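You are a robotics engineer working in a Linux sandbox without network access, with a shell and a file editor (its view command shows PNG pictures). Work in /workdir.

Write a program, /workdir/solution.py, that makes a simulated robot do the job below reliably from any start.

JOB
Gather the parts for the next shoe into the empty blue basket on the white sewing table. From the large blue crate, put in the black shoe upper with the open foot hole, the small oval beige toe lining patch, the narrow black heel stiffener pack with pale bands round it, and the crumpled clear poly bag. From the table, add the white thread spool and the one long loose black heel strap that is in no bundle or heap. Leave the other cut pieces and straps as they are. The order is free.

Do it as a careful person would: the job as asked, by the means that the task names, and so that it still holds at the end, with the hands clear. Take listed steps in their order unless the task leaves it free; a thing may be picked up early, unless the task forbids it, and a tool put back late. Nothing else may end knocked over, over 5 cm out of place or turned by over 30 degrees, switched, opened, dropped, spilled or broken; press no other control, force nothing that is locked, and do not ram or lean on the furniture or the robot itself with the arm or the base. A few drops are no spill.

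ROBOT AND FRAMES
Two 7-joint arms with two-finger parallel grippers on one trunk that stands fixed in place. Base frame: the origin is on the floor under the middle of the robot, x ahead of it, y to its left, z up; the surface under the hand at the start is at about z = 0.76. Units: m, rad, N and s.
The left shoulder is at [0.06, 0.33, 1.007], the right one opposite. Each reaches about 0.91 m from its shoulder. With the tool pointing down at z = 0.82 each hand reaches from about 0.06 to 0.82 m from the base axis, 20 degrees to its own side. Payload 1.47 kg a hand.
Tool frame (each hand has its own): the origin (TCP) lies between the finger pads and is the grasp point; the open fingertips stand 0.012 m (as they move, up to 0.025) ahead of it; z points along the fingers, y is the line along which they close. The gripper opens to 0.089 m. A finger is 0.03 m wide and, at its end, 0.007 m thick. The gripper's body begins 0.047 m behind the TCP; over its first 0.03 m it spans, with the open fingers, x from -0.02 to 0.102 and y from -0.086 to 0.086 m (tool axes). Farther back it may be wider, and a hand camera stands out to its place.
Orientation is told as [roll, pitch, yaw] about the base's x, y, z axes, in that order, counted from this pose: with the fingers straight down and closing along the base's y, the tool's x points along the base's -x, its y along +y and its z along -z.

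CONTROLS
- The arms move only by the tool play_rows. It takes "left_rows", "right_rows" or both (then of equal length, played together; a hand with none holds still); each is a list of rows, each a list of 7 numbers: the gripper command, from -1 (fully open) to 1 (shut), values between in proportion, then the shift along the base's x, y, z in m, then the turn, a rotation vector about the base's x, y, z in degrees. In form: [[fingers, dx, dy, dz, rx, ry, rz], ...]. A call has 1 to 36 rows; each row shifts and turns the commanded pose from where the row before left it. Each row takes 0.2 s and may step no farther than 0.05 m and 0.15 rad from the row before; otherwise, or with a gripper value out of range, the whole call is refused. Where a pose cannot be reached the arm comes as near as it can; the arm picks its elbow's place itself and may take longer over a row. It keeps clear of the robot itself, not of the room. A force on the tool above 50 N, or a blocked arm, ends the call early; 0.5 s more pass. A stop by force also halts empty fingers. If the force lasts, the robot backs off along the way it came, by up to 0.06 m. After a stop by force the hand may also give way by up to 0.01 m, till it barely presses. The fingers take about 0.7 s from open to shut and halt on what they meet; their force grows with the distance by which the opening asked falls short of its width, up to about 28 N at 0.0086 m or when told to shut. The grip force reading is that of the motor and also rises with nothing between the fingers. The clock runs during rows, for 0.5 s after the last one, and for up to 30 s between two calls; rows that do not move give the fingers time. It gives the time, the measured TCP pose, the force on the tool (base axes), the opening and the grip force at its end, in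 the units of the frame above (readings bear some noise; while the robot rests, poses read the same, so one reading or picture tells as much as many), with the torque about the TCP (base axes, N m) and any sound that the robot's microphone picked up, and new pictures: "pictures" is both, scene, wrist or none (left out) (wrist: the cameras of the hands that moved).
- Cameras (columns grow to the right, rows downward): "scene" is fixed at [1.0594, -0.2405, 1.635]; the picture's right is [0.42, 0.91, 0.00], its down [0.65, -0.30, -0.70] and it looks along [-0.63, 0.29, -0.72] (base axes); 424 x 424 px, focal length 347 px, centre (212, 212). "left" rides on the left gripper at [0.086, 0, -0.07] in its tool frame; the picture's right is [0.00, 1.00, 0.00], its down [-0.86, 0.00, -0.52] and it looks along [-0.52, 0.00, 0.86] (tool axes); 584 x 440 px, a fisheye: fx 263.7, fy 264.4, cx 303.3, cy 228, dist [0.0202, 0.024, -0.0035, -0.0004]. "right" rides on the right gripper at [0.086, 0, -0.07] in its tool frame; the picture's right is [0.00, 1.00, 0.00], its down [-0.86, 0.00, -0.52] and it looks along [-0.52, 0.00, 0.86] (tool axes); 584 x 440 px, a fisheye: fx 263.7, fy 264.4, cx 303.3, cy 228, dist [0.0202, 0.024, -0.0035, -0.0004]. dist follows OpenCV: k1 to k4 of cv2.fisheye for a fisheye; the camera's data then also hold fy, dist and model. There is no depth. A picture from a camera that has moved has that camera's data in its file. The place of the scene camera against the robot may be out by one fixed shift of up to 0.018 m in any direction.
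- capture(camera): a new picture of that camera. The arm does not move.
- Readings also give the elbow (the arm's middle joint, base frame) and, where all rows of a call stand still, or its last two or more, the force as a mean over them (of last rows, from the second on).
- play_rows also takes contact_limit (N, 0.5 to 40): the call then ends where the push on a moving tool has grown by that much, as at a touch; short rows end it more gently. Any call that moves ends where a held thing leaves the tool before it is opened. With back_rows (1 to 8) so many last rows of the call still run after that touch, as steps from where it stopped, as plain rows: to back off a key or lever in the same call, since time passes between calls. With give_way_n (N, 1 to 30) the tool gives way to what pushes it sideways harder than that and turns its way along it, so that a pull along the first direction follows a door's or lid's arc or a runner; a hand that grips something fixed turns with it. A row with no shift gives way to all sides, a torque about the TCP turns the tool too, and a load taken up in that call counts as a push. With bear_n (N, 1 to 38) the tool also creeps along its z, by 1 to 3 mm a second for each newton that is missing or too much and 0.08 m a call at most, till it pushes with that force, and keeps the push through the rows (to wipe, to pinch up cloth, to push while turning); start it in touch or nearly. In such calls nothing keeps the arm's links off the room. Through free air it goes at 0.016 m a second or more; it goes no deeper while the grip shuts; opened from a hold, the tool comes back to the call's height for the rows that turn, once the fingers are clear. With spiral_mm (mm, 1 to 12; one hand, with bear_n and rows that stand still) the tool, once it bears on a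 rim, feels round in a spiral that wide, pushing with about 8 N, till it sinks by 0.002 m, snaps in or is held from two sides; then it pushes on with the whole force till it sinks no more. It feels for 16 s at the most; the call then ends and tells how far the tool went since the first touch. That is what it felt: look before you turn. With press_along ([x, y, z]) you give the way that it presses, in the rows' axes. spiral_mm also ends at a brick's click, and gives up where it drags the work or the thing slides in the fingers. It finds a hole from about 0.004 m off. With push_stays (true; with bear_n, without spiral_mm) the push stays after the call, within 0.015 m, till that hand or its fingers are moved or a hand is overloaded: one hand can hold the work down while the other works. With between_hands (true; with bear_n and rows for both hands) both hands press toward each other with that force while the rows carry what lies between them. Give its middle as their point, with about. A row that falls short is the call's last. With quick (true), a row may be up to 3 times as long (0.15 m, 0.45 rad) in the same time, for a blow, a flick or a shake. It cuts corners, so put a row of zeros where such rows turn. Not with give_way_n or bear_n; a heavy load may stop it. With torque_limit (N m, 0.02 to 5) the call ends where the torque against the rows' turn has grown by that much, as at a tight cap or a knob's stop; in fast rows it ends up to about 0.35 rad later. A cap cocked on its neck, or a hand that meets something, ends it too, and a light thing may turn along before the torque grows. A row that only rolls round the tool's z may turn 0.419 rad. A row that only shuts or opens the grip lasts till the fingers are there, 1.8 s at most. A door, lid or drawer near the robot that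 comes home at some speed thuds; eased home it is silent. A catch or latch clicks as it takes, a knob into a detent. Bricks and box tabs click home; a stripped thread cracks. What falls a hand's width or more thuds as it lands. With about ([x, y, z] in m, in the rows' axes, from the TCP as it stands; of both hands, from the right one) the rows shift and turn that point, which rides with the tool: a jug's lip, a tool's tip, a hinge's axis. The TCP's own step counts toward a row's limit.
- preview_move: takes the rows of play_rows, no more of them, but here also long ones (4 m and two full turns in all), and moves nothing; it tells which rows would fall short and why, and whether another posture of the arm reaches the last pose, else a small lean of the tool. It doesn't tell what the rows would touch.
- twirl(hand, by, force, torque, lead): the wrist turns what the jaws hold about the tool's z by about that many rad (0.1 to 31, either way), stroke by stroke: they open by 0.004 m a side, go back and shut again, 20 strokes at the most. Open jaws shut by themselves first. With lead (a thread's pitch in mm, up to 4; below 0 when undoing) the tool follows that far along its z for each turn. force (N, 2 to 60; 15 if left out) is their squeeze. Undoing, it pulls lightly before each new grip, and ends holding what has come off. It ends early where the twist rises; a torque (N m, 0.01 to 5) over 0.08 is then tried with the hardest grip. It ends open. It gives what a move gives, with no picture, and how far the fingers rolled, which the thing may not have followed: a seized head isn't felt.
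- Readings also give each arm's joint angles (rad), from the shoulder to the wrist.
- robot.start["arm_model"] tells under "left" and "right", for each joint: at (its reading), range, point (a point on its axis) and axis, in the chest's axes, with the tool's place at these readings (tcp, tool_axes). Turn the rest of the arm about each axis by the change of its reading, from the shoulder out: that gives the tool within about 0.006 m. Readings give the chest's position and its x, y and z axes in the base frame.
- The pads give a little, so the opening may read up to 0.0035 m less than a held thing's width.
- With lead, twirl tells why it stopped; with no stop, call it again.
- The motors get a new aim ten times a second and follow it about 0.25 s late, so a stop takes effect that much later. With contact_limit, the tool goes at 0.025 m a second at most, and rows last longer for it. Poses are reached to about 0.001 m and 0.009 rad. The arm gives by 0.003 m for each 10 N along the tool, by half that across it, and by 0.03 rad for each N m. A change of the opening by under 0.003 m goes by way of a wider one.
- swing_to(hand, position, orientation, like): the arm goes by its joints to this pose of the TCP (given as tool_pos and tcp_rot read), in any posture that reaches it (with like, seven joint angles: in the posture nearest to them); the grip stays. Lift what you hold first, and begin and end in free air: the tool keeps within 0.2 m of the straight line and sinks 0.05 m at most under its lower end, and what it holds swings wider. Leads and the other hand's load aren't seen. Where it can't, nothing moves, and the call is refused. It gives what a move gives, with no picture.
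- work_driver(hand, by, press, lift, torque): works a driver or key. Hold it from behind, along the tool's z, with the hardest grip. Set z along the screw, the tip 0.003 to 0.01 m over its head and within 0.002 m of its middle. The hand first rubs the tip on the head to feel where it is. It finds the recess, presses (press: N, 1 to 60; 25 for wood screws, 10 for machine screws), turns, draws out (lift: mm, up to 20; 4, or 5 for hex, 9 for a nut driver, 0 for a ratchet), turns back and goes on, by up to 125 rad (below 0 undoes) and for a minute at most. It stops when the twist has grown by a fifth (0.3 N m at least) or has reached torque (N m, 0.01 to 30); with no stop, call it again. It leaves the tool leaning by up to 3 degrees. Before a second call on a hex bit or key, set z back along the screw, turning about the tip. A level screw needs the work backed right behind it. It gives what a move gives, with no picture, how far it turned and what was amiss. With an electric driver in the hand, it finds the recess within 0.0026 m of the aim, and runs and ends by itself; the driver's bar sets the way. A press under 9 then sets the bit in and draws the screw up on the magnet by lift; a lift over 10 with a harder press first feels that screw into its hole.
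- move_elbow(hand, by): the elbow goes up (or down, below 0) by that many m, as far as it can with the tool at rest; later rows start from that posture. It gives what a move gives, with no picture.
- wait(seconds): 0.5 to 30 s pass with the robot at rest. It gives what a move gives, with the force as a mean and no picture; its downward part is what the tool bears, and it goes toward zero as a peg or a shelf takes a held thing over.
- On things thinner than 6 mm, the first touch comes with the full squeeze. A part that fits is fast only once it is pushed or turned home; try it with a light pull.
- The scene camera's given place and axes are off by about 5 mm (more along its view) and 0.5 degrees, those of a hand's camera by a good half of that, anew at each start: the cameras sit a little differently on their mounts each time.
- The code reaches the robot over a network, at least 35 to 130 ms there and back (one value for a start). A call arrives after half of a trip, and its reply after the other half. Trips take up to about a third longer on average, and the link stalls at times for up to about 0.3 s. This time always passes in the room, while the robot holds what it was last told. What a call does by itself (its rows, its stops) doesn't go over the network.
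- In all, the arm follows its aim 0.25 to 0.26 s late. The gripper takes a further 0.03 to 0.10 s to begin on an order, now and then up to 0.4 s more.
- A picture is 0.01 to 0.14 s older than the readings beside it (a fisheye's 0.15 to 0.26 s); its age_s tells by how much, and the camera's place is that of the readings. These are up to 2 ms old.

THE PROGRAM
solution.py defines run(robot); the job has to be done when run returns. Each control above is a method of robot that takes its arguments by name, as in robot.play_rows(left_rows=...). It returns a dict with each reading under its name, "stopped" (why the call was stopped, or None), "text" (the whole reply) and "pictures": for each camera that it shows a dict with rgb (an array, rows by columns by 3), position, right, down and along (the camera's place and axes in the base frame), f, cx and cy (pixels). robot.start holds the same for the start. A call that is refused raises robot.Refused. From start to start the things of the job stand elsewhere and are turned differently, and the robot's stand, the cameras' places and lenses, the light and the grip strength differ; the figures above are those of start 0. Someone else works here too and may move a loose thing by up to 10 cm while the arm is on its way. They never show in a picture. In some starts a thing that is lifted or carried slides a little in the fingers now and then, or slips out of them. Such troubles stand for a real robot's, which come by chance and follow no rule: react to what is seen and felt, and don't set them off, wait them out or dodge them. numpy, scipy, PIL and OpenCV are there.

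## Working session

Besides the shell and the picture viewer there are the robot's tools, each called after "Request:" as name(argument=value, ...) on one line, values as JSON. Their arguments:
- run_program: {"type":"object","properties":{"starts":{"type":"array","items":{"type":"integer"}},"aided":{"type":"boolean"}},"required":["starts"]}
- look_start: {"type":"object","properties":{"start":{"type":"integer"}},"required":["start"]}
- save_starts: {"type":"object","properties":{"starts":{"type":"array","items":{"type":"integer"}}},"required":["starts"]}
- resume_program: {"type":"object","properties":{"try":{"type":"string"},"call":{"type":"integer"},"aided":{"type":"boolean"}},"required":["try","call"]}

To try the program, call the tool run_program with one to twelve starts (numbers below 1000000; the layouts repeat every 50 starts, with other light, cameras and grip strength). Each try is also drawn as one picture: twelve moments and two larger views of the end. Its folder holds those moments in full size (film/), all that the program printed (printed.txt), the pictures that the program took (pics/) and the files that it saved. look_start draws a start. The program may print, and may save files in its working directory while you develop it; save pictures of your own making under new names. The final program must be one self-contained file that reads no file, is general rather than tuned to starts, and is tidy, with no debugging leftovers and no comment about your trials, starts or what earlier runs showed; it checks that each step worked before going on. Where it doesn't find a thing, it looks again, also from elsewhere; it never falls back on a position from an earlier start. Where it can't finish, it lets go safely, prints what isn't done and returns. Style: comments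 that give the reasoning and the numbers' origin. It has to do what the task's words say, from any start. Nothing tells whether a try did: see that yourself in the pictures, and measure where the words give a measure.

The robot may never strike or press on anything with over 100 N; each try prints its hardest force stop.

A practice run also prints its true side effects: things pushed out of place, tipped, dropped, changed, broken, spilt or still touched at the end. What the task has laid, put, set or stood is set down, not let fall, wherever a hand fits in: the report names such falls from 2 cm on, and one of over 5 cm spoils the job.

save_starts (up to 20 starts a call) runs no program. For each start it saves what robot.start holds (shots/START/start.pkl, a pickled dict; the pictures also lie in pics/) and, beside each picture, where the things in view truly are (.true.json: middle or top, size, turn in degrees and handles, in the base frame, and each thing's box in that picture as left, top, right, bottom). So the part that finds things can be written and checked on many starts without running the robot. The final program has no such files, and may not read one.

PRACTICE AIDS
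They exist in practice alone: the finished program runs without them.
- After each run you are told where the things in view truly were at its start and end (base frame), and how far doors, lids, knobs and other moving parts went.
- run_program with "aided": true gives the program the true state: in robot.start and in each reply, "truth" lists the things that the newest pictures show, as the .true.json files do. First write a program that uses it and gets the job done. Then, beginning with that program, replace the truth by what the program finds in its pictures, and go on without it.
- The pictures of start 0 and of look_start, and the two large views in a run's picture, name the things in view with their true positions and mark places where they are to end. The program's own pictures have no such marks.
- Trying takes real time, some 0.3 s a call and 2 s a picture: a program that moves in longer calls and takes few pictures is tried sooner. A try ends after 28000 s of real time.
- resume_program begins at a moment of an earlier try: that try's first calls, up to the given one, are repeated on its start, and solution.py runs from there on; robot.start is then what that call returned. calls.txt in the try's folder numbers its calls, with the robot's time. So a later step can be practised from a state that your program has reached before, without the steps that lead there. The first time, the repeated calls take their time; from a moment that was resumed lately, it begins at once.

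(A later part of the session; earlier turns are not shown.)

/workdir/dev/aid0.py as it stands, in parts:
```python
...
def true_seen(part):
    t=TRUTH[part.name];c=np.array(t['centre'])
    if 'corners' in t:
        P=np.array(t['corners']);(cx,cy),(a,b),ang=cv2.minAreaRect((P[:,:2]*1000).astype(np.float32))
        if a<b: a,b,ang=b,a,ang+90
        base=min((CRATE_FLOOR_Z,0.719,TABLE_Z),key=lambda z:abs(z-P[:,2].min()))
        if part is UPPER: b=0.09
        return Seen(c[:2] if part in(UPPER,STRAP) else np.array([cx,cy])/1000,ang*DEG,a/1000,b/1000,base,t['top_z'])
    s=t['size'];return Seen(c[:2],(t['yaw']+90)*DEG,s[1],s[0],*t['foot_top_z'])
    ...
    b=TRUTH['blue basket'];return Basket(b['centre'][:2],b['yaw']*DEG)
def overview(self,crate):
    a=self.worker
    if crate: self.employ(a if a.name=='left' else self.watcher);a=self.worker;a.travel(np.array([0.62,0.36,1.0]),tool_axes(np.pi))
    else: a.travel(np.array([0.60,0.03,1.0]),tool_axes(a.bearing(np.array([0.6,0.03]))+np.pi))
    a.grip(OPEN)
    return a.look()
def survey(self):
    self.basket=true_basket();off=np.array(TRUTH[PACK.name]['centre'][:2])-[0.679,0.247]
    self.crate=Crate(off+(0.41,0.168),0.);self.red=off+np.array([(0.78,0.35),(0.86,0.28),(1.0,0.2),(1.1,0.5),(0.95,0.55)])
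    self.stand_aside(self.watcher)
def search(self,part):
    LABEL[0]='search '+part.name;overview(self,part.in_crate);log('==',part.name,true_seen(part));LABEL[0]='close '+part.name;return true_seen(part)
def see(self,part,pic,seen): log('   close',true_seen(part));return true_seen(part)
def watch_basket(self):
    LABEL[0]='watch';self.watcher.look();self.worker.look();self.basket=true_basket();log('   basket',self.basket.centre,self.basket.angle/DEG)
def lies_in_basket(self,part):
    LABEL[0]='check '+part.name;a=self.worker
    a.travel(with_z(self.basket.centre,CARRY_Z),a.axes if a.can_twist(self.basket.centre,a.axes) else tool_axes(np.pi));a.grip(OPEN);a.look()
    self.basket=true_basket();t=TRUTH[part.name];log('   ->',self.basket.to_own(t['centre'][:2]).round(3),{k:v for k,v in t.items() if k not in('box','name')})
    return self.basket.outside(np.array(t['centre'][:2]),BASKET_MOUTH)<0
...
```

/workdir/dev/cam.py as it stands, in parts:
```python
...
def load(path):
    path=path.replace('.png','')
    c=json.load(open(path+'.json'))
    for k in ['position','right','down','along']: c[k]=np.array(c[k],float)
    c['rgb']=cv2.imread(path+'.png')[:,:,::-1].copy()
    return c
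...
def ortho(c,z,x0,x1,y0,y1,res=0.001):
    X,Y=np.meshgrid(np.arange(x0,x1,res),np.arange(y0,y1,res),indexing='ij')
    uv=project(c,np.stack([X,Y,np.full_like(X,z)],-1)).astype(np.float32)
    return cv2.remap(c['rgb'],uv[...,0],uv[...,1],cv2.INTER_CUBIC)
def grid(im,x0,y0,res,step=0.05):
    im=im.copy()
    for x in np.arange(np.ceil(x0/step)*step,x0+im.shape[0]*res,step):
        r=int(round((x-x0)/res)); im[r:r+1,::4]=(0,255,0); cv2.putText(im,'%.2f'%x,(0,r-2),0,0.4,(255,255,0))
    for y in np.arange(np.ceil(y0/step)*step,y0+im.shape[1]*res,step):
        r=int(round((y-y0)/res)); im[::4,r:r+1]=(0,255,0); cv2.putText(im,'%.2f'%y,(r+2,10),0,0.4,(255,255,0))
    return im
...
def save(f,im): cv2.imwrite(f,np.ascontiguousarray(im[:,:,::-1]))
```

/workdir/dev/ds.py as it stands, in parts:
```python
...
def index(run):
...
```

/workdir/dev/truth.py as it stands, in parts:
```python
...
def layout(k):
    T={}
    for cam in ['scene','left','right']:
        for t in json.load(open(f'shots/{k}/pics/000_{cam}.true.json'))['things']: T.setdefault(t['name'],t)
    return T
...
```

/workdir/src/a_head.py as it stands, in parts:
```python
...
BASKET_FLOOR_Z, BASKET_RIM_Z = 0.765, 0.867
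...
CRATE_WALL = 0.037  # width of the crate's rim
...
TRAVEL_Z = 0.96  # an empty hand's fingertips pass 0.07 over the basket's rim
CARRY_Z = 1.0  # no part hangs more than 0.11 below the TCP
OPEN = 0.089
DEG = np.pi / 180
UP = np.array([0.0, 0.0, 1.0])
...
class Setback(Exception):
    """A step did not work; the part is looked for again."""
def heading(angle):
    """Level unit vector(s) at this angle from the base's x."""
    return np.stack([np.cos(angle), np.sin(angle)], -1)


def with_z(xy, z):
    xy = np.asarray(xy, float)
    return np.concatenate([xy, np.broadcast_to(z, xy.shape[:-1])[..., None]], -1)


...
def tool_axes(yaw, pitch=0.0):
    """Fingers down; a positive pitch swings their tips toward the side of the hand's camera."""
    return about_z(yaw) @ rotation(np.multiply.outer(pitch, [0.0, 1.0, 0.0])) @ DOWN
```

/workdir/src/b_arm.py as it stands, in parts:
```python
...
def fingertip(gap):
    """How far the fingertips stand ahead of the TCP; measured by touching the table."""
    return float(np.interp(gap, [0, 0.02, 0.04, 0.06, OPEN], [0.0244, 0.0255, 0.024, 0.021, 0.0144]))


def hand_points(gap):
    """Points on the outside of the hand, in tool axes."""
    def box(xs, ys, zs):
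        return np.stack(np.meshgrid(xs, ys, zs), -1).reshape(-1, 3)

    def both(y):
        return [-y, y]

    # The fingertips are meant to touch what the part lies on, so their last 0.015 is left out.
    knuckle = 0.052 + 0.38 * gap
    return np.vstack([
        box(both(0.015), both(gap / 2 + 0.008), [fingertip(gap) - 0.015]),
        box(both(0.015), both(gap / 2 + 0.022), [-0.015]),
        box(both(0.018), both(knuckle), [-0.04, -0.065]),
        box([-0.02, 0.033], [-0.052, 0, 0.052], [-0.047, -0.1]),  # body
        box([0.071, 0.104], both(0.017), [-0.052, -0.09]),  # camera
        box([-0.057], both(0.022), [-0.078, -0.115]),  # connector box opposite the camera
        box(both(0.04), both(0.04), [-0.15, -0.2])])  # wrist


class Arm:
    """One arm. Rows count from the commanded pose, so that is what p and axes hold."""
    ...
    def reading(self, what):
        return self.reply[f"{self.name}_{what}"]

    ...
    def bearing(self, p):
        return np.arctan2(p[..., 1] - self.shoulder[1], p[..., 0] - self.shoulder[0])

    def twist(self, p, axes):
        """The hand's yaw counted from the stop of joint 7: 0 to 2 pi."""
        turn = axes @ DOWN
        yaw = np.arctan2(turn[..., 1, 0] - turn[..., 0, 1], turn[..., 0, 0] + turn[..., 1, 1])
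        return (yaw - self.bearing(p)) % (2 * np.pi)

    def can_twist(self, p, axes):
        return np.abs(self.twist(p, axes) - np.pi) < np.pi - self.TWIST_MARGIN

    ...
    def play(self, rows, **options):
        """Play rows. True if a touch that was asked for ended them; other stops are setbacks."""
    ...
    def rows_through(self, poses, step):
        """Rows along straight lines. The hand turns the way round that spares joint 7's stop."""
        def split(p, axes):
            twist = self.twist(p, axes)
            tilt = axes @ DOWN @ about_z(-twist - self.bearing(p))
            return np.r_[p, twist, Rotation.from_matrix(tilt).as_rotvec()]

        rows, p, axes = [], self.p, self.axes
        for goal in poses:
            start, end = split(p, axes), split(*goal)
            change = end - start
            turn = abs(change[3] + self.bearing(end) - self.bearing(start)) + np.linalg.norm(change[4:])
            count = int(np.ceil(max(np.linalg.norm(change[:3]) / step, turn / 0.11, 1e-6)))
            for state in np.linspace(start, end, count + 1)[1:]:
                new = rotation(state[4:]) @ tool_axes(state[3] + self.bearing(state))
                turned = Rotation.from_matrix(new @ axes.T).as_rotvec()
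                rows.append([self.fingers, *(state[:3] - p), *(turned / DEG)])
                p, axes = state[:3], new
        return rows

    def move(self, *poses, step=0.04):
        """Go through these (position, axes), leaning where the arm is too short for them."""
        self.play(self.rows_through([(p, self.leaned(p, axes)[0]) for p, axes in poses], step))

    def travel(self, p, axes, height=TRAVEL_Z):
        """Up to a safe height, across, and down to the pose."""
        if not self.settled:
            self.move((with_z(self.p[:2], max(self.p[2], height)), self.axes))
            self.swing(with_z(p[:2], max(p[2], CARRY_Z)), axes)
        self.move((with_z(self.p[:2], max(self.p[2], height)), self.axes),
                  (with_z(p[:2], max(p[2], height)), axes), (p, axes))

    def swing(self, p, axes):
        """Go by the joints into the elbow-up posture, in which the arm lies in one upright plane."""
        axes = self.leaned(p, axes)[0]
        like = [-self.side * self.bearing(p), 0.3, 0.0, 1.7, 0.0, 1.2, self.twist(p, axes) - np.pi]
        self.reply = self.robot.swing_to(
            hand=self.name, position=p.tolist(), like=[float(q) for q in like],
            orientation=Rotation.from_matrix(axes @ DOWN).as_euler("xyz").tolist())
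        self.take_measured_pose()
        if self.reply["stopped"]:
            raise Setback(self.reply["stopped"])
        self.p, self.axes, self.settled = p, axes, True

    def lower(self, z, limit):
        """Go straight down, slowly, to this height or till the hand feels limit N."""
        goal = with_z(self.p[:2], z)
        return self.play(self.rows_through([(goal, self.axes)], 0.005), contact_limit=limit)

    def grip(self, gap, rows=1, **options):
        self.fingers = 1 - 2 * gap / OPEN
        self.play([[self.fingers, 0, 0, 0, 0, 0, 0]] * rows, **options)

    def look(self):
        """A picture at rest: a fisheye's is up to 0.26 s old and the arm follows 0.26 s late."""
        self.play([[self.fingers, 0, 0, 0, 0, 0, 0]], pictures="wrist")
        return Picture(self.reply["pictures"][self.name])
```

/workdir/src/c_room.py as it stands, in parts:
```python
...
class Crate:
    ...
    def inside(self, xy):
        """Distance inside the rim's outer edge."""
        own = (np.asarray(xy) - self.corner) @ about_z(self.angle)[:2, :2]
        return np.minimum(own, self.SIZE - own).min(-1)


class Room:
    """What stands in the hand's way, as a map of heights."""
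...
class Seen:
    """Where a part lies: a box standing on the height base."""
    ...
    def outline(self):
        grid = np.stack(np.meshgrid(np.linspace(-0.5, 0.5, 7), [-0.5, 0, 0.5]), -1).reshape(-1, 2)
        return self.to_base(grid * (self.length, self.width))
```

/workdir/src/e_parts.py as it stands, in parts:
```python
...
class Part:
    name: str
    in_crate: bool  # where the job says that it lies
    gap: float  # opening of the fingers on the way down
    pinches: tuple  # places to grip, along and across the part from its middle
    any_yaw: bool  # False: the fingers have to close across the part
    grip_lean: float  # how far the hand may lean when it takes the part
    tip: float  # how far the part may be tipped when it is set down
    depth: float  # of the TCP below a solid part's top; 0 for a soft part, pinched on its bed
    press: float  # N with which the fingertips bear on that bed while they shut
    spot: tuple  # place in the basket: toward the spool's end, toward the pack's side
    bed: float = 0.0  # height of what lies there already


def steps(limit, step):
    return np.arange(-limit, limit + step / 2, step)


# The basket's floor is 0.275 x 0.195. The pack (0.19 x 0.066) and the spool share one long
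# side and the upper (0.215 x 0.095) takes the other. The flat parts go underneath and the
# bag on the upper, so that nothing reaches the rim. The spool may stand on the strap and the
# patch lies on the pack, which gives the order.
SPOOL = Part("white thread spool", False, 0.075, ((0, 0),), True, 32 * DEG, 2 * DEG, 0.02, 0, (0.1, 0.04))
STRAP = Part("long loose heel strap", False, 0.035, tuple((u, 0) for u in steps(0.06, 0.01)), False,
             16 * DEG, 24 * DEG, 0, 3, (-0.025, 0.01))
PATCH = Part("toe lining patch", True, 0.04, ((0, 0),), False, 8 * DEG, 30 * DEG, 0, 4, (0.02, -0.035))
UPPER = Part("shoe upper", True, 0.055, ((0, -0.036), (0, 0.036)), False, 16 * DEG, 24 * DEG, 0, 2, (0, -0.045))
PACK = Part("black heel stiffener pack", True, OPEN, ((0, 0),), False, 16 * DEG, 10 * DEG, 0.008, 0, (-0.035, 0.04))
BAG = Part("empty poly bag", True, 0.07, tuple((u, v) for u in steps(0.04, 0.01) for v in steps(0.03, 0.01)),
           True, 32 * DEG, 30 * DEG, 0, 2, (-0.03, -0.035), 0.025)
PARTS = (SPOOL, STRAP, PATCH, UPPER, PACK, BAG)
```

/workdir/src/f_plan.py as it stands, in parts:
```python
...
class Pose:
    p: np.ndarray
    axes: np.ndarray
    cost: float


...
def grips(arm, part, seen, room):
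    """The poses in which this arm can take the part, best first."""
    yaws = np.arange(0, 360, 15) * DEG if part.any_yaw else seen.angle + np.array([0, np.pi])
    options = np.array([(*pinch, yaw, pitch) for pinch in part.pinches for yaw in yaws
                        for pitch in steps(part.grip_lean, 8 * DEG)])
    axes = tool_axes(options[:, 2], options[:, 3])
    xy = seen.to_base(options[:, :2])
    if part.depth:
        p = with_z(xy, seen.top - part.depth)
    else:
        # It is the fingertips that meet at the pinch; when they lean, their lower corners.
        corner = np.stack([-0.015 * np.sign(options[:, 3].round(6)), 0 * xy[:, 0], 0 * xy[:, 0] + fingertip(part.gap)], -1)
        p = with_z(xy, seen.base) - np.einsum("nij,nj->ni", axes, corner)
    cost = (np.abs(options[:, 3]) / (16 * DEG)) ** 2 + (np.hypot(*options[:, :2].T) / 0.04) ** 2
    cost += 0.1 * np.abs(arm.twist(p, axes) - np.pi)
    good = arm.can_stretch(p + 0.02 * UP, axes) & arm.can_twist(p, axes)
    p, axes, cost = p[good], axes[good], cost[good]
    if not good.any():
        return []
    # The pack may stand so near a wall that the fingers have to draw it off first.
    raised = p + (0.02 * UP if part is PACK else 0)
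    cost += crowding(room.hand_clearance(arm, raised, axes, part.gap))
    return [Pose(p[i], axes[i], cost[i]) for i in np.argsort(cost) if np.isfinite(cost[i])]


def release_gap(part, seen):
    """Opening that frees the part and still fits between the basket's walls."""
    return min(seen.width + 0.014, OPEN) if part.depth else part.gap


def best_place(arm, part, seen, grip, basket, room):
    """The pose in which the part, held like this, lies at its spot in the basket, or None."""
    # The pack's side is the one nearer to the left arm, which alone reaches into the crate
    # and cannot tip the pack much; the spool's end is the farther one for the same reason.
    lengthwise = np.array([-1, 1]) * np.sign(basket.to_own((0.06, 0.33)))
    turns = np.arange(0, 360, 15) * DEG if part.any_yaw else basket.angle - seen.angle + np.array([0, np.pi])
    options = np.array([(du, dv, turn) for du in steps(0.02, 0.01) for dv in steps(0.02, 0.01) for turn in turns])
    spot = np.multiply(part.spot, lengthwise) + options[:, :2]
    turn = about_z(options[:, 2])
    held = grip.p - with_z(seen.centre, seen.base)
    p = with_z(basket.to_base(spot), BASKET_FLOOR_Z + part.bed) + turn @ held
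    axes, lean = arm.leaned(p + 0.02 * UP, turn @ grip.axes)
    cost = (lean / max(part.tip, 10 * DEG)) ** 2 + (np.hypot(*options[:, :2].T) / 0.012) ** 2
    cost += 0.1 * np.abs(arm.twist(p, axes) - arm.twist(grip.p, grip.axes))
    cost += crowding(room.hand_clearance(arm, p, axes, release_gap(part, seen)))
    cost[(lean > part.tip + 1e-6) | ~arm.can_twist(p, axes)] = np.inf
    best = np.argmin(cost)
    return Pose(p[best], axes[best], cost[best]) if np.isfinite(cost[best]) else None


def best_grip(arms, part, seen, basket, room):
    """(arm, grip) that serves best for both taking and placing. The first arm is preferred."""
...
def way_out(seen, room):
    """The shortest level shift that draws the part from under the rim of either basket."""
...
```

Request:
run_program(starts=[7,2], aided=true)

```text
start 7: the program crashed; ended at 38 s after 30 calls; force stops 0; side effects: vamp beige is still touched; picture: runs/010_start7/film.png
truly, at the start (base frame, m): shoe upper middle [0.536, 0.504, 0.674]; blue basket middle [0.41, -0.238, 0.813], turned -111.0 degrees; toe lining patch middle [0.648, 0.294, 0.719]; black heel stiffener pack middle [0.679, 0.297, 0.689], turned -90.0 degrees; empty poly bag middle [0.78, 0.38, 0.676]; white thread spool middle [0.548, 0.078, 0.786], turned -113.0 degrees; long loose heel strap middle [0.616, 0.046, 0.761]; eye guard middle [0.674, -0.312, 0.988], turned to 0.0 degrees (shut 0.0, open 80.0); pre-tension knob middle [0.654, -0.377, 1.115], turned to 0.0 degrees (shut -60.0, open 60.0); thread tension knob middle [0.651, -0.378, 1.062], turned to 0.0 degrees (shut -60.0, open 60.0); needle bar middle [0.722, -0.312, 1.016], slid to 0.0 (shut 0.0, open 0.032); presser bar middle [0.738, -0.304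, 0.994], slid to -0.0 (shut 0.0, open 0.013); presser lifter middle [0.633, -0.408, 1.034], turned to -0.0 degrees (shut 0.0, open 60.0); presser roller middle [0.722, -0.306, 0.944], turned to 0.0 degrees (shut 0.0, open 360.0); bobbin slide plate middle [0.722, -0.35, 0.928], slid to 0.0 (shut 0.0, open 0.031); banded heel strap middle [0.72, -0.093, 0.773]
truly, at the end (base frame, m): shoe upper middle [0.536, 0.503, 0.674]; blue basket middle [0.41, -0.238, 0.813], turned -111.0 degrees; toe lining patch middle [0.656, 0.292, 0.719]; black heel stiffener pack middle [0.679, 0.297, 0.689], turned -90.0 degrees; empty poly bag middle [0.78, 0.38, 0.676]; white thread spool middle [0.548, 0.078, 0.786], turned -113.0 degrees; long loose heel strap middle [0.616, 0.046, 0.761]; black insole board pack middle [0.626, 0.5, 0.617], turned -90.0 degrees; cut quarter piece middle [0.715, 0.53, 0.66]; cut quarter piece middle [0.71, 0.54, 0.662]; cut quarter piece middle [0.675, 0.55, 0.661]; cut quarter piece middle [0.69, 0.59, 0.664]; pink-lined heel strap middle [0.732, -0.001, 0.773]; pink-lined heel strap middle [0.735, -0.003, 0.776]; cut quarter piece middle [0.71, 0.6, 0.661]; pink-lined heel strap middle [0.735, -0.016, 0.773]
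truly, parts that move: eye guard turns from 0 (shut) to 80 (open) degrees: 0 at the start, 0 to 0 on the way, 0 at the end; pre-tension knob turns from -60 (shut) to 60 (open) degrees: 0 at the start, 0 to 0 on the way, 0 at the end; thread tension knob turns from -60 (shut) to 60 (open) degrees: 0 at the start, 0 to 0 on the way, 0 at the end; needle bar slides from 0 (shut) to 32 (open) mm: 0 at the start, 0 to 0 on the way, 0 at the end; presser bar slides from 0 (shut) to 13 (open) mm: -0 at the start, -0 to -0 on the way, -0 at the end; presser lifter turns from 0 (shut) to 60 (open) degrees: -0 at the start, -0 to -0 on the way, -0 at the end; presser roller turns from 0 (shut) to 360 (open) degrees: 0 at the start, 0 to 0 on the way, 0 at the end; bobbin slide plate slides from 0 (shut) to 31 (open) mm: 0 at the start, 0 to 0 on the way, 0 at the end
Traceback (most recent call last):
  File "solution.py", line 653, in run
    a.grip(gap-0.008,rows=3,pictures='wrist',**o);t=TRUTH[PATCH.name]
    ~~~~~~^^^^^^^^^^^^^^^^^^^^^^^^^^^^^^^^^^^^^^^
  File "solution.py", line 215, in grip
    self.play([[self.fingers, 0, 0, 0, 0, 0, 0]] * rows, **options)
    ~~~~~~~~~^^^^^^^^^^^^^^^^^^^^^^^^^^^^^^^^^^^^^^^^^^^^^^^^^^^^^^
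  File "solution.py", line 161, in play
    raise Setback(stopped or "a pose was out of reach")
<run_path>.Setback: stopped in row 1 (left hand): the held thing left the tool; the commanded pose is now the measured one

start 2: the program crashed; ended at 72 s after 55 calls; force stops 0; side effects: vamp beige is still touched; picture: runs/010_start2/film.png
truly, at the start (base frame, m): shoe upper middle [0.536, 0.403, 0.674]; blue basket middle [0.359, -0.079, 0.813], turned 7.0 degrees; toe lining patch middle [0.648, 0.194, 0.719]; black heel stiffener pack middle [0.679, 0.197, 0.689], turned -90.0 degrees; empty poly bag middle [0.78, 0.28, 0.676]; white thread spool middle [0.698, -0.021, 0.786], turned -148.0 degrees; long loose heel strap middle [0.616, -0.054, 0.761]; eye guard middle [0.673, -0.413, 0.988], turned to 0.0 degrees (shut 0.0, open 80.0)
truly, at the end (base frame, m): shoe upper middle [0.536, 0.403, 0.674]; blue basket middle [0.359, -0.079, 0.813], turned 7.0 degrees; toe lining patch middle [0.663, 0.194, 0.719]; black heel stiffener pack middle [0.679, 0.197, 0.689], turned -90.0 degrees; empty poly bag middle [0.78, 0.28, 0.676]; white thread spool middle [0.698, -0.021, 0.786], turned -148.0 degrees; long loose heel strap middle [0.616, -0.054, 0.761]; black insole board pack middle [0.626, 0.4, 0.617], turned -90.0 degrees; cut quarter piece middle [0.715, 0.43, 0.66]; cut quarter piece middle [0.71, 0.44, 0.662]; cut quarter piece middle [0.675, 0.45, 0.661]; cut quarter piece middle [0.69, 0.49, 0.664]; cut quarter piece middle [0.71, 0.5, 0.661]; banded heel strap middle [0.733, -0.101, 0.767]; pink-lined heel strap middle [0.729, -0.103, 0.762]; pink-lined heel strap middle [0.732, -0.101, 0.773]
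truly, parts that move: eye guard turns from 0 (shut) to 80 (open) degrees: 0 at the start, 0 to 0 on the way, 0 at the end
Traceback (most recent call last):
  File "solution.py", line 655, in run
    a.move((a.p+0.012*UP,a.axes));a.grip(gap,pictures='wrist');print('      after %.3f'%(TRUTH[PATCH.name]['top_z']-0.719),file=out,flush=True)
    ~~~~~~^^^^^^^^^^^^^^^^^^^^^^^
  File "solution.py", line 186, in move
    self.play(self.rows_through([(p, self.leaned(p, axes)[0]) for p, axes in poses], step))
    ~~~~~~~~~^^^^^^^^^^^^^^^^^^^^^^^^^^^^^^^^^^^^^^^^^^^^^^^^^^^^^^^^^^^^^^^^^^^^^^^^^^^^^^
  File "solution.py", line 161, in play
    raise Setback(stopped or "a pose was out of reach")
<run_path>.Setback: stopped in row 1 (left hand): the held thing left the tool; the commanded pose is now the measured one
```

```bash
cd /workdir; cat runs/010_start{7,2}/res.txt | paste - -
```

```text
True 4 0 0 F 4.0 T -0.01 share -0.07 gap 0.0556 top 0.000 moved [ 0.001  -0.0002]	      after 0.000
True 4 0 0.012 F 3.7 T -0.15 share -1.13 gap 0.0584 top 0.000 moved [0.006 0.   ]	      after 0.000
True 4 0 -0.012 F 3.6 T 0.10 share 0.77 gap 0.0567 top 0.000 moved [ 0.0013 -0.0005]	      after 0.000
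True 4 0 0.025 F 4.2 T -0.17 share -1.12 gap 0.0585 top 0.000 moved [0.007 0.   ]	      after 0.000
False 4 0 0 F 2.4 T -0.00 share -0.00 gap 0.0343 top 0.000 moved [ 0.0015 -0.0022]	      after 0.000
False 4 0 0.012 F 3.2 T -0.08 share -1.00 gap 0.0366 top 0.000 moved [0.001 0.003]	      after 0.000
False 4 0 -0.012 F 3.9 T 0.10 share 1.03 gap 0.036 top 0.000 moved [ 0.0035 -0.0038]	      after 0.000
False 4 0 0.025 F 3.8 T -0.10 share -1.05 gap 0.0364 top 0.001 moved [0.003 0.002]	      after 0.000
False 8 0 0 F 7.8 T -0.10 share -0.51 gap 0.0318 top 0.003 moved [ 0.0026 -0.0041]	      after 0.000
False 8 0 0.012 F 8.0 T -0.17 share -0.85 gap 0.0362 top 0.000 moved [ 0.0021 -0.0004]	      after 0.000
False 8 0 -0.012 F 7.1 T 0.18 share 1.01 gap 0.0352 top 0.000 moved [ 0.0035 -0.0003]	      after 0.000
False 8 0 0.025 F 8.0 T -0.22 share -1.10 gap 0.0359 top 0.001 moved [ 0.0015 -0.    ]	      after 0.000
False 16 0 0 F 15.5 T 0.02 share 0.05 gap 0.035 top 0.000 moved [ 0.0046 -0.0025]	
```

```bash
cd /workdir; cat > dev/t8.py <<'E'
import sys,glob,json;sys.path.insert(0,'dev');from cam import *
rows=[]
for s in (52,53,113):
    r=f'runs/007_start{s}';T=json.load(open(r+'/truth.json'));off=np.array(T['black heel stiffener pack']['centre'][:2])-[0.679,0.247]
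    f=sorted(glob.glob(r+'/pics/*_left.png'))
    a=ortho(load(f[3]),0.686,0.44+off[0],0.66+off[0]-1e-6,0.32+off[1],0.60+off[1]-1e-6,0.0007)
    b=ortho(load(f[4]),0.719,0.56+off[0],0.78+off[0]-1e-6,0.16+off[1],0.36+off[1]-1e-6,0.0007)
    c=ortho(load(f[1]),0.686,0.44+off[0],0.66+off[0]-1e-6,0.32+off[1],0.60+off[1]-1e-6,0.0007)
    st=lambda im:np.clip(im.astype(float)*2.6,0,255).astype(np.uint8)
    rows.append(np.hstack([grid(st(a),0.44,0.32,0.0007),grid(st(c),0.44,0.32,0.0007),grid(st(b),0.56,0.16,0.0007)]))
save('viz/a.png',np.vstack(rows))
E
python3 dev/t8.py
```

```text
(no output)
```

View /workdir/viz/a.png

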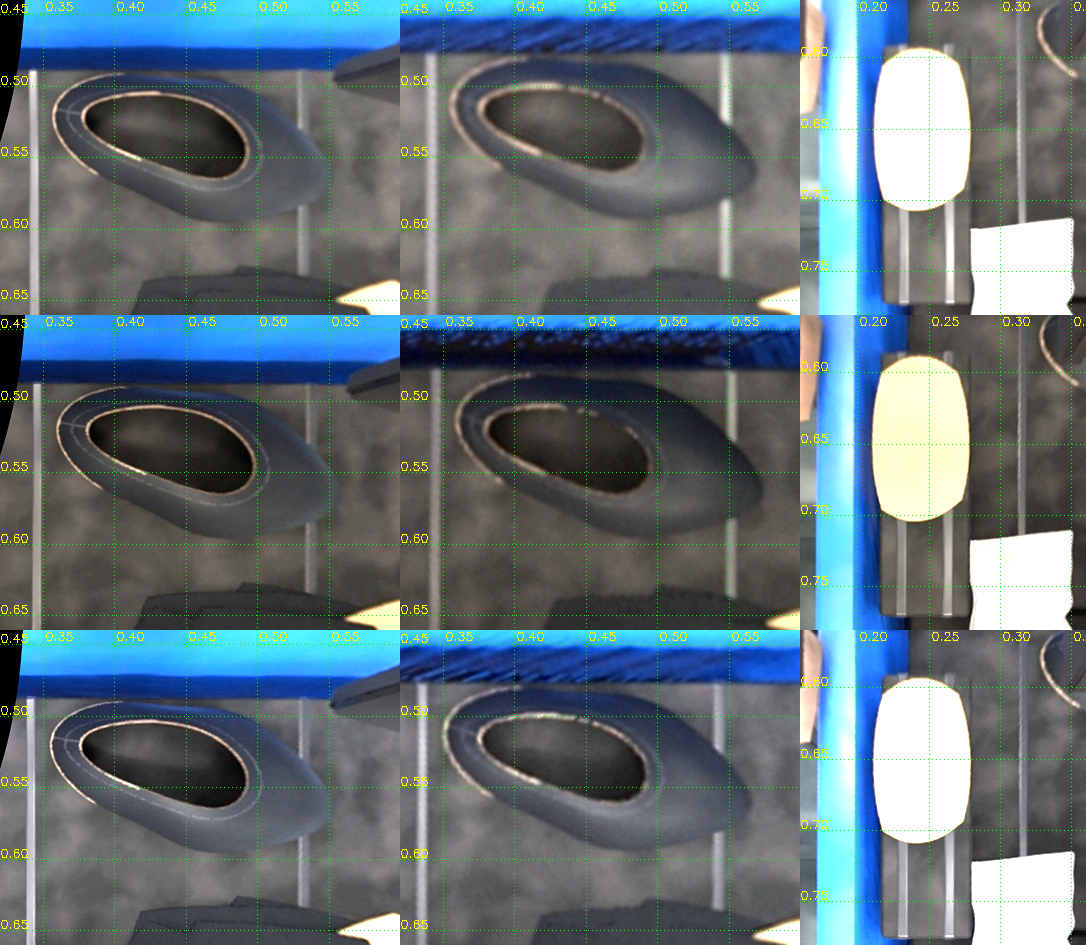

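```bash
cd /workdir; python3 - <<'E'
import re
p='src/e_parts.py';s=open(p).read()
i=s.index("# The basket's floor is")
s=s[:i]+'''# The basket's floor is 0.275 x 0.195. The pack (0.19 x 0.066) and the spool share one long
# side and the upper (0.21 x 0.095) takes the other, with the strap under it and the bag on
# it, so that nothing reaches the rim. The spool may stand on the strap, so it comes first.
# The patch lies on the pack and comes along with it: flat on that narrow top it gives the
# fingers no edge to catch. It is gripped by itself only if it then isn't in the basket.
SPOOL = Part("white thread spool", False, 0.075, [(0, 0, 0)], True, 32 * DEG, 2 * DEG, 0.02, 0, (0.1, 0.042))
STRAP = Part("long loose heel strap", False, 0.035, [(u, 0, 0) for u in steps(0.06, 0.01)], False,
             16 * DEG, 24 * DEG, 0, 3, (-0.01, -0.04))
# One finger goes into the foot hole; the wall beside it runs 14 degrees off the upper's axis.
UPPER = Part("shoe upper", True, 0.055, [(-0.01, s * 0.035, s * 14 * DEG) for s in (-1, 1)], False,
             16 * DEG, 24 * DEG, 0, 2, (-0.005, -0.048))
PACK = Part("black heel stiffener pack", True, OPEN, [(0, 0, 0)], False, 16 * DEG, 10 * DEG, 0.003, 0, (-0.035, 0.042))
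PATCH = Part("toe lining patch", True, 0.08, [(0, 0, 0)], False, 8 * DEG, 30 * DEG, 0, 8, (0.02, -0.04), 0.025)
BAG = Part("empty poly bag", True, 0.07, [(u, v, 0) for u in steps(0.045, 0.015) for v in steps(0.03, 0.015)],
           True, 32 * DEG, 30 * DEG, 0, 2, (-0.04, -0.04), 0.025)
PARTS = (SPOOL, STRAP, UPPER, PACK, PATCH, BAG)


'''
s=s.replace("    pinches: tuple  # places to grip, along and across the part from its middle","    pinches: list  # places to grip: along and across the part from its middle, and the hand's turn")
open(p,'w').write(s)
p='src/f_plan.py';s=open(p).read()
s=s.replace("""    options = np.array([(*pinch, yaw, pitch) for pinch in part.pinches for yaw in yaws
""","""    options = np.array([(u, v, yaw + turn, pitch) for u, v, turn in part.pinches for yaw in yaws
""").replace("np.arange(0, 360, 15) * DEG if part.any_yaw else seen","np.arange(0, 360, 20) * DEG if part.any_yaw else seen").replace("np.arange(0, 360, 15) * DEG if part.any_yaw else basket","np.arange(0, 360, 20) * DEG if part.any_yaw else basket")
s=s.replace("for du in steps(0.02, 0.01) for dv in steps(0.02, 0.01) for turn in turns])","for du in steps(0.012, 0.012) for dv in steps(0.016, 0.008) for turn in turns])")
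open(p,'w').write(s)
p='src/b_arm.py';s=open(p).read()
s=s.replace("""    def grip(self, gap, rows=1, **options):
        self.fingers = 1 - 2 * gap / OPEN
""","""    def set_gap(self, gap):
        \"\"\"The fingers go there during the next rows.\"\"\"
        self.fingers = 1 - 2 * gap / OPEN

    def grip(self, gap, rows=1, **options):
        self.set_gap(gap)
""")
s=s.replace("""        if not self.settled:
            self.move((with_z(self.p[:2], max(self.p[2], height)), self.axes))
            self.swing(with_z(p[:2], max(p[2], CARRY_Z)), axes)
        self.move((with_z(self.p[:2], max(self.p[2], height)), self.axes),
                  (with_z(p[:2], max(p[2], height)), axes), (p, axes))
""","""        if not self.settled:
            self.swing(with_z(p[:2], max(p[2], SWING_Z)), axes)
        self.move((with_z(self.p[:2], max(self.p[2], height)), self.axes),
                  (with_z(p[:2], max(p[2], height)), axes), (p, axes))
""")
s=s.replace("""upright plane.\"\"\"
""","""upright plane.\"\"\"
        if self.p[2] < SWING_Z - 0.005:
            self.move((with_z(self.p[:2], SWING_Z), self.axes))
""")
s=s.replace("np.linalg.norm(change[:3]) / step, turn / 0.11, 1e-6)))","np.linalg.norm(change[:3]) / step, turn / 0.12) - 1e-3))")
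open(p,'w').write(s)
p='src/a_head.py';s=open(p).read()
s=s.replace("CARRY_Z = 1.0  # no part hangs more than 0.11 below the TCP","SWING_Z = 1.0  # a swing by the joints may sink 0.05")
open(p,'w').write(s)
E
cat > src/g_job.py <<'E'
# ----------------------------------------------------------------------------------- the job

def viewpoint(camera, target):
    """Tool pose that puts the hand's camera at this place with the target in clear view."""
    sight = np.subtract(target, camera)
    # The camera looks 31 degrees off the fingers' way; aiming 8 degrees short of that puts
    # the target above the part of the picture that the fingers hide.
    axes = tool_axes(np.arctan2(sight[1], sight[0]), 23 * DEG - np.arctan2(np.hypot(*sight[:2]), -sight[2]))
    return camera - axes @ (0.086, 0, -0.07), axes


def alike(p, axes, other_p, other_axes):
    """Whether two poses are within 0.03 and 25 degrees of each other."""
    return np.linalg.norm(p - other_p) < 0.03 and np.trace(axes @ other_axes.T) > 1 + 2 * np.cos(25 * DEG)


class Job:
    def __init__(self, robot):
        self.robot = robot
        self.worker, self.watcher = Arm(robot, "left"), Arm(robot, "right")
        self.basket = self.crate = None
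        self.red = np.zeros((0, 2))
        self.taken_at = None  # the pose in which the part now in the hand was gripped

    def room(self):
        return Room(self.basket, self.crate, self.red, [])

    def stand_aside(self, arm):
        """Out of the other arm's way, with the whole basket in view."""
        y = arm.side * max(0.45, arm.side * self.basket.centre[1] + 0.42)
        arm.swing(*viewpoint(np.array([0.3, y, 1.25]), with_z(self.basket.centre, BASKET_RIM_Z)))
        arm.settled = False  # rows from this close to the shoulder would swivel the elbow

    def employ(self, arm):
        if arm is not self.worker:
            self.stand_aside(self.worker)
            self.worker, self.watcher = self.watcher, self.worker

    def plan(self, part, seen):
        return best_grip((self.worker, self.watcher), part, seen, self.basket, self.room())

    def approach(self, part):
        """Bring a hand over the part. It may have been moved meanwhile, so look from there."""
        seen = self.search(part)
        arm, grip = self.plan(part, seen)
        for _ in range(4):
            self.employ(arm)
            arm.set_gap(OPEN)
            above = with_z(grip.p[:2], seen.top + 0.11)
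            arm.travel(above, grip.axes)
            seen = self.see(part, arm.look(), seen) or self.search(part)
            arm, grip = self.plan(part, seen)
            if arm is self.worker and alike(with_z(grip.p[:2], seen.top + 0.11), grip.axes, arm.p, arm.axes):
                return seen, grip
        raise Setback("it was not where it had been seen")

    def take(self, part, seen, grip):
        arm = self.worker
        arm.set_gap(part.gap)
        # Fast to 0.015 over the part's top, then by feel.
        ready = with_z(grip.p[:2], max(seen.top + fingertip(part.gap), grip.p[2]) + 0.015)
        arm.move((with_z(grip.p[:2], arm.p[2]), grip.axes), (ready, grip.axes), step=0.025)
        if part is PACK:
            self.draw_off_wall(seen)
        if part.depth:
            # Less than 0.01 of the pads on the part is too little to carry it by.
            if arm.lower(grip.p[2], 4) and arm.p[2] - fingertip(seen.width) > seen.top - 0.01:
                raise Setback("a finger met something on the way down")
            arm.grip(0)
            across = arm.axes[:2, 1]
            seen.centre = seen.centre + across * ((arm.p[:2] - seen.centre) @ across)  # the pads centre it
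        else:
            arm.lower(grip.p[2] - 0.015, 3)
            arm.grip(0, rows=6, bear_n=part.press)
        self.check_hold(part)
        self.taken_at = Pose(arm.p, arm.axes)
        lifted = arm.p + 0.02 * UP
        out = lifted + way_out(seen, self.room())
        arm.move((lifted, arm.axes), (out, arm.axes), (out + 0.04 * UP, arm.axes), step=0.015)
        self.check_hold(part)

    def draw_off_wall(self, seen):
        """The gap between pack and crate takes a fingertip (0.007) but no whole finger (0.014)."""
        arm = self.worker
        across = heading(seen.angle + np.pi / 2)
        space = [self.crate.inside(seen.centre + s * across * seen.width / 2) - CRATE_WALL for s in (-1, 1)]
        if self.crate.inside(seen.centre) < 0 or min(space) > 0.025:
            return
        away = with_z(across if space[0] < space[1] else -across, 0.0)
        # The fingertip starts 0.006 off the pack, where a miss puts it on the crate's rounded
        # rim and not on the pack. Bearing down lightly, it slides into the gap.
        arm.move((arm.p + away * (OPEN / 2 - seen.width / 2 - 0.006), arm.axes))
        arm.lower(seen.top, 3)
        arm.play([[arm.fingers, *(away * 0.0006), 0, 0, 0]] * 12, bear_n=3)
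        start = arm.p
        arm.move((start + away * 0.014, arm.axes), (start + away * 0.009, arm.axes), step=0.0025)

    def check_hold(self, part):
        # Empty fingers shut to 0.0003; the thinnest hold, the upper's wall, reads 0.0013.
        if self.worker.reading("finger_gap") < (0.02 if part.depth else 0.0007):
            raise Setback("the fingers are empty")

    def put(self, part, seen):
        arm, grip = self.worker, self.taken_at
        # A soft part may hang straight down from the pinch, and even a strap can shove the basket.
        hang = np.linalg.norm(seen.outline() - grip.p[:2], axis=-1).max()
        height = max(TRAVEL_Z, BASKET_RIM_Z + 0.02 + fingertip(0) + hang)
        for looked in (False, True):
            place = best_place(arm, part, seen, grip, self.basket, self.room())
            if place is None:
                raise Setback("its place in the basket is out of reach")
            # Coming down from over the part's middle lays a hanging end out behind the hand.
            middle = place.axes @ grip.axes.T @ with_z(seen.centre - grip.p[:2], 0.0)
            entry = place.p[:2] + (middle[:2] if part in (STRAP, BAG) else 0)
            arm.travel(with_z(entry, height), place.axes, height)
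            self.check_hold(part)
            if not looked:
                self.watch_basket()
        arm.move((with_z(entry, place.p[2] + max(hang - 0.02, 0.06)), place.axes),
                 (place.p + 0.035 * UP, place.axes), step=0.025)
        self.set_down(part, place.p[2], release_gap(part, seen))

    def set_down(self, part, z, gap):
        """Lower till the part rests, let go, and draw the fingers out slowly."""
        arm = self.worker
        arm.lower(z - 0.015, 4 if part is PACK else 2)  # the pack itself weighs 3 N
        self.check_hold(part)
        if not part.depth:
            arm.move((arm.p + 0.003 * UP, arm.axes))  # so that the opening fingers drag nothing
        arm.grip(gap, rows=4)
        self.taken_at = None
        arm.move((arm.p + 0.04 * UP, arm.axes), (arm.p + 0.075 * UP, arm.axes), step=0.015)

    def recover(self, part):
        """End with an empty hand in free air; a part still held goes back where it lay."""
        arm, grip = self.worker, self.taken_at
        try:
            self.check_hold(part)
            if grip:
                settled, arm.settled = arm.settled, True  # no swing with a load
                arm.travel(grip.p + 0.03 * UP, grip.axes, SWING_Z + 0.05)
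                self.set_down(part, grip.p[2], part.gap)
                arm.settled = settled
        except Setback:
            pass
        self.taken_at = None
        arm.grip(part.gap)
        arm.move((with_z(arm.p[:2], max(arm.p[2], TRAVEL_Z)), arm.axes), step=0.025)

    def gather(self, part):
        if part is PATCH and self.lies_in_basket(part):
            return True
        for _ in range(4):
            try:
                seen, grip = self.approach(part)
                self.take(part, seen, grip)
                self.put(part, seen)
            except Setback as why:
                print(f"{part.name}: {why}")
                self.recover(part)
            if self.lies_in_basket(part):
                return True
        return False

    def do(self):
        self.survey()
        missing = [part.name for part in PARTS if not self.gather(part)]
        print("Not in the basket: " + ", ".join(missing) if missing else "All six parts are in the basket.")


def run(robot):
    Job(robot).do()
E
python3 - <<'E'
p='/workdir/src/f_plan.py';s=open(p).read();s=s.replace("    cost: float\n","    cost: float = 0.0\n");open(p,'w').write(s)
p='/workdir/dev/aid0.py';s=open(p).read()
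s=s.replace("        if part is UPPER: b=0.09\n","""        if part is PATCH: a,b=113,67
        if part is UPPER:
            m=[(P[0]+P[1])/2,(P[2]+P[3])/2,(P[1]+P[2])/2,(P[0]+P[3])/2]
            d=max((m[0]-m[1],m[2]-m[3]),key=np.linalg.norm)[:2];mid=P.mean(0)[:2]
            if d@(mid-c[:2])<0:d=-d
            return Seen(mid,np.arctan2(d[1],d[0]),0.21,0.095,base,t['top_z'])
""")
s=s.replace("def search(self,part):\n    LABEL[0]='search '+part.name;overview(self,part.in_crate);","DONE=set()\ndef search(self,part):\n    LABEL[0]='search '+part.name\n    if part is not PACK and part is not BAG or part.name in DONE: overview(self,TRUTH[part.name]['centre'][1]>self.crate.corner[1])\n    DONE.add(part.name);")
s=s.replace("    a.grip(OPEN)\n    return a.look()","    return a.look()").replace("def overview(self,crate):\n    a=self.worker\n","def overview(self,crate):\n    a=self.worker;a.set_gap(OPEN)\n")
s=s.replace("LABEL[0]='watch';self.watcher.look();","LABEL[0]='watch';self.robot.capture(camera=self.watcher.name);")
s=s.replace("    a.travel(with_z(self.basket.centre,CARRY_Z),a.axes if a.can_twist(self.basket.centre,a.axes) else tool_axes(np.pi));a.grip(OPEN);a.look()","""    yaw=np.clip(a.twist(a.p,a.axes),1.0,2*np.pi-1.0)+a.bearing(self.basket.centre);a.set_gap(OPEN)
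    a.travel(with_z(self.basket.centre+0.03*heading(yaw),1.0),tool_axes(yaw));a.look()""")
open(p,'w').write(s)
E
cat > mk0.sh <<'E'
cat src/a_head.py src/b_arm.py src/c_room.py src/e_parts.py src/f_plan.py src/g_job.py dev/aid0.py > solution.py
E
sh mk0.sh; python3 dev/plan_test.py 2>&1 | sed -n '1,5p;10p;16p;19p;22,23p'; python3 -c "
import sys;sys.path.insert(0,'dev');from truth import *
import numpy as np
P=np.array(layout(0)['shoe upper']['corners']);print(P.mean(0))"
```

```text
/workdir/dev/plan_test.py:13: RuntimeWarning: invalid value encountered in arccos
  f=lambda P:'%2.0f/%2.0f'%(np.degrees(np.arccos(-P.axes[2,2])),1000*min(0.099,room.hand_clearance(arm,P.p[None],P.axes[None],part.gap if P is g else release_gap(part,s))[0]))
 0 l  8/98  9/13 c2.0 | l  8/73  7/20 c1.0 | l  0/56  0/28 c1.2 | l  0/ 0  0/ 8 c2.5 | l  8/36  6/17 c2.6 | l  0/14  0/28 c2.8 2.3s
 1 r  8/99  8/12 c2.0 | l  8/99  4/24 c1.1 | l  0/52  0/24 c1.1 | l  0/ 0  0/ 8 c2.4 | l  0/36 10/12 c1.8 | l 16/20 16/28 c2.9 3.0s
 2 l 16/88 16/11 c2.4 | l  0/32  0/20 c0.8 | l  0/56  0/28 c1.2 | l  8/ 0  8/ 8 c2.7 | l  0/36  0/12 c3.0 | l  0/13  0/44 c2.8 2.0s
 7 l  8/83  8/11 c2.2 | l  0/97  0/17 c1.2 | l  0/56  0/26 c1.1 | l  0/ 0  0/ 8 c2.5 | l  8/36  6/ 9 c2.6 | l  0/11  0/29 c2.8 2.7s
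13 l  0/76  0/11 c1.9 | l  8/99  8/20 c1.1 | l  0/56  0/24 c1.2 | l  0/ 0  0/ 8 c2.5 | l  8/36  8/ 8 c2.7 | l  0/13  0/36 c2.7 2.0s
16 l  8/65  8/12 c2.1 | l nan/64 nan/17 c1.1 | l  0/56  0/26 c1.1 | l  8/ 0  8/ 8 c2.7 | l  0/36  0/12 c3.0 | l  0/17  0/43 c2.7 1.0s
19 l 16/36 16/12 c2.3 | l  0/92  0/20 c0.9 | l  0/56  0/28 c1.1 | l  0/ 0  0/ 8 c2.5 | l  0/36  0/12 c3.0 | l  0/16  0/28 c2.7 1.8s
20 l  8/40  8/12 c2.1 | l  0/92  0/20 c1.1 | l  0/56  0/24 c1.1 | l  0/ 0  0/ 8 c2.4 | l  0/36  0/12 c3.0 | l  0/11  0/28 c2.8 0.8s
[0.54    0.46975 0.66   ]
```

```bash
cd /workdir; sed -i 's/\[(-0.01, s \* 0.035/[(-0.018, s * 0.035/' src/e_parts.py; python3 - <<'E'
p='src/b_arm.py';s=open(p).read()
s=s.replace("""    knuckle = 0.052 + 0.38 * gap
""","""    knuckle = np.interp(gap, [0, 0.04, OPEN], [0.052, 0.072, 0.086])
    behind = np.interp(gap, [0, 0.04, OPEN], [0.04, 0.047, 0.06])
""").replace("        box(both(0.018), both(knuckle), [-0.04, -0.065]),\n","        box(both(0.018), both(knuckle - 0.012), [0.015 - behind]),\n        box(both(0.018), both(knuckle), [-behind]),\n")
open(p,'w').write(s)
E
sh mk0.sh
```

```text
(no output)
```

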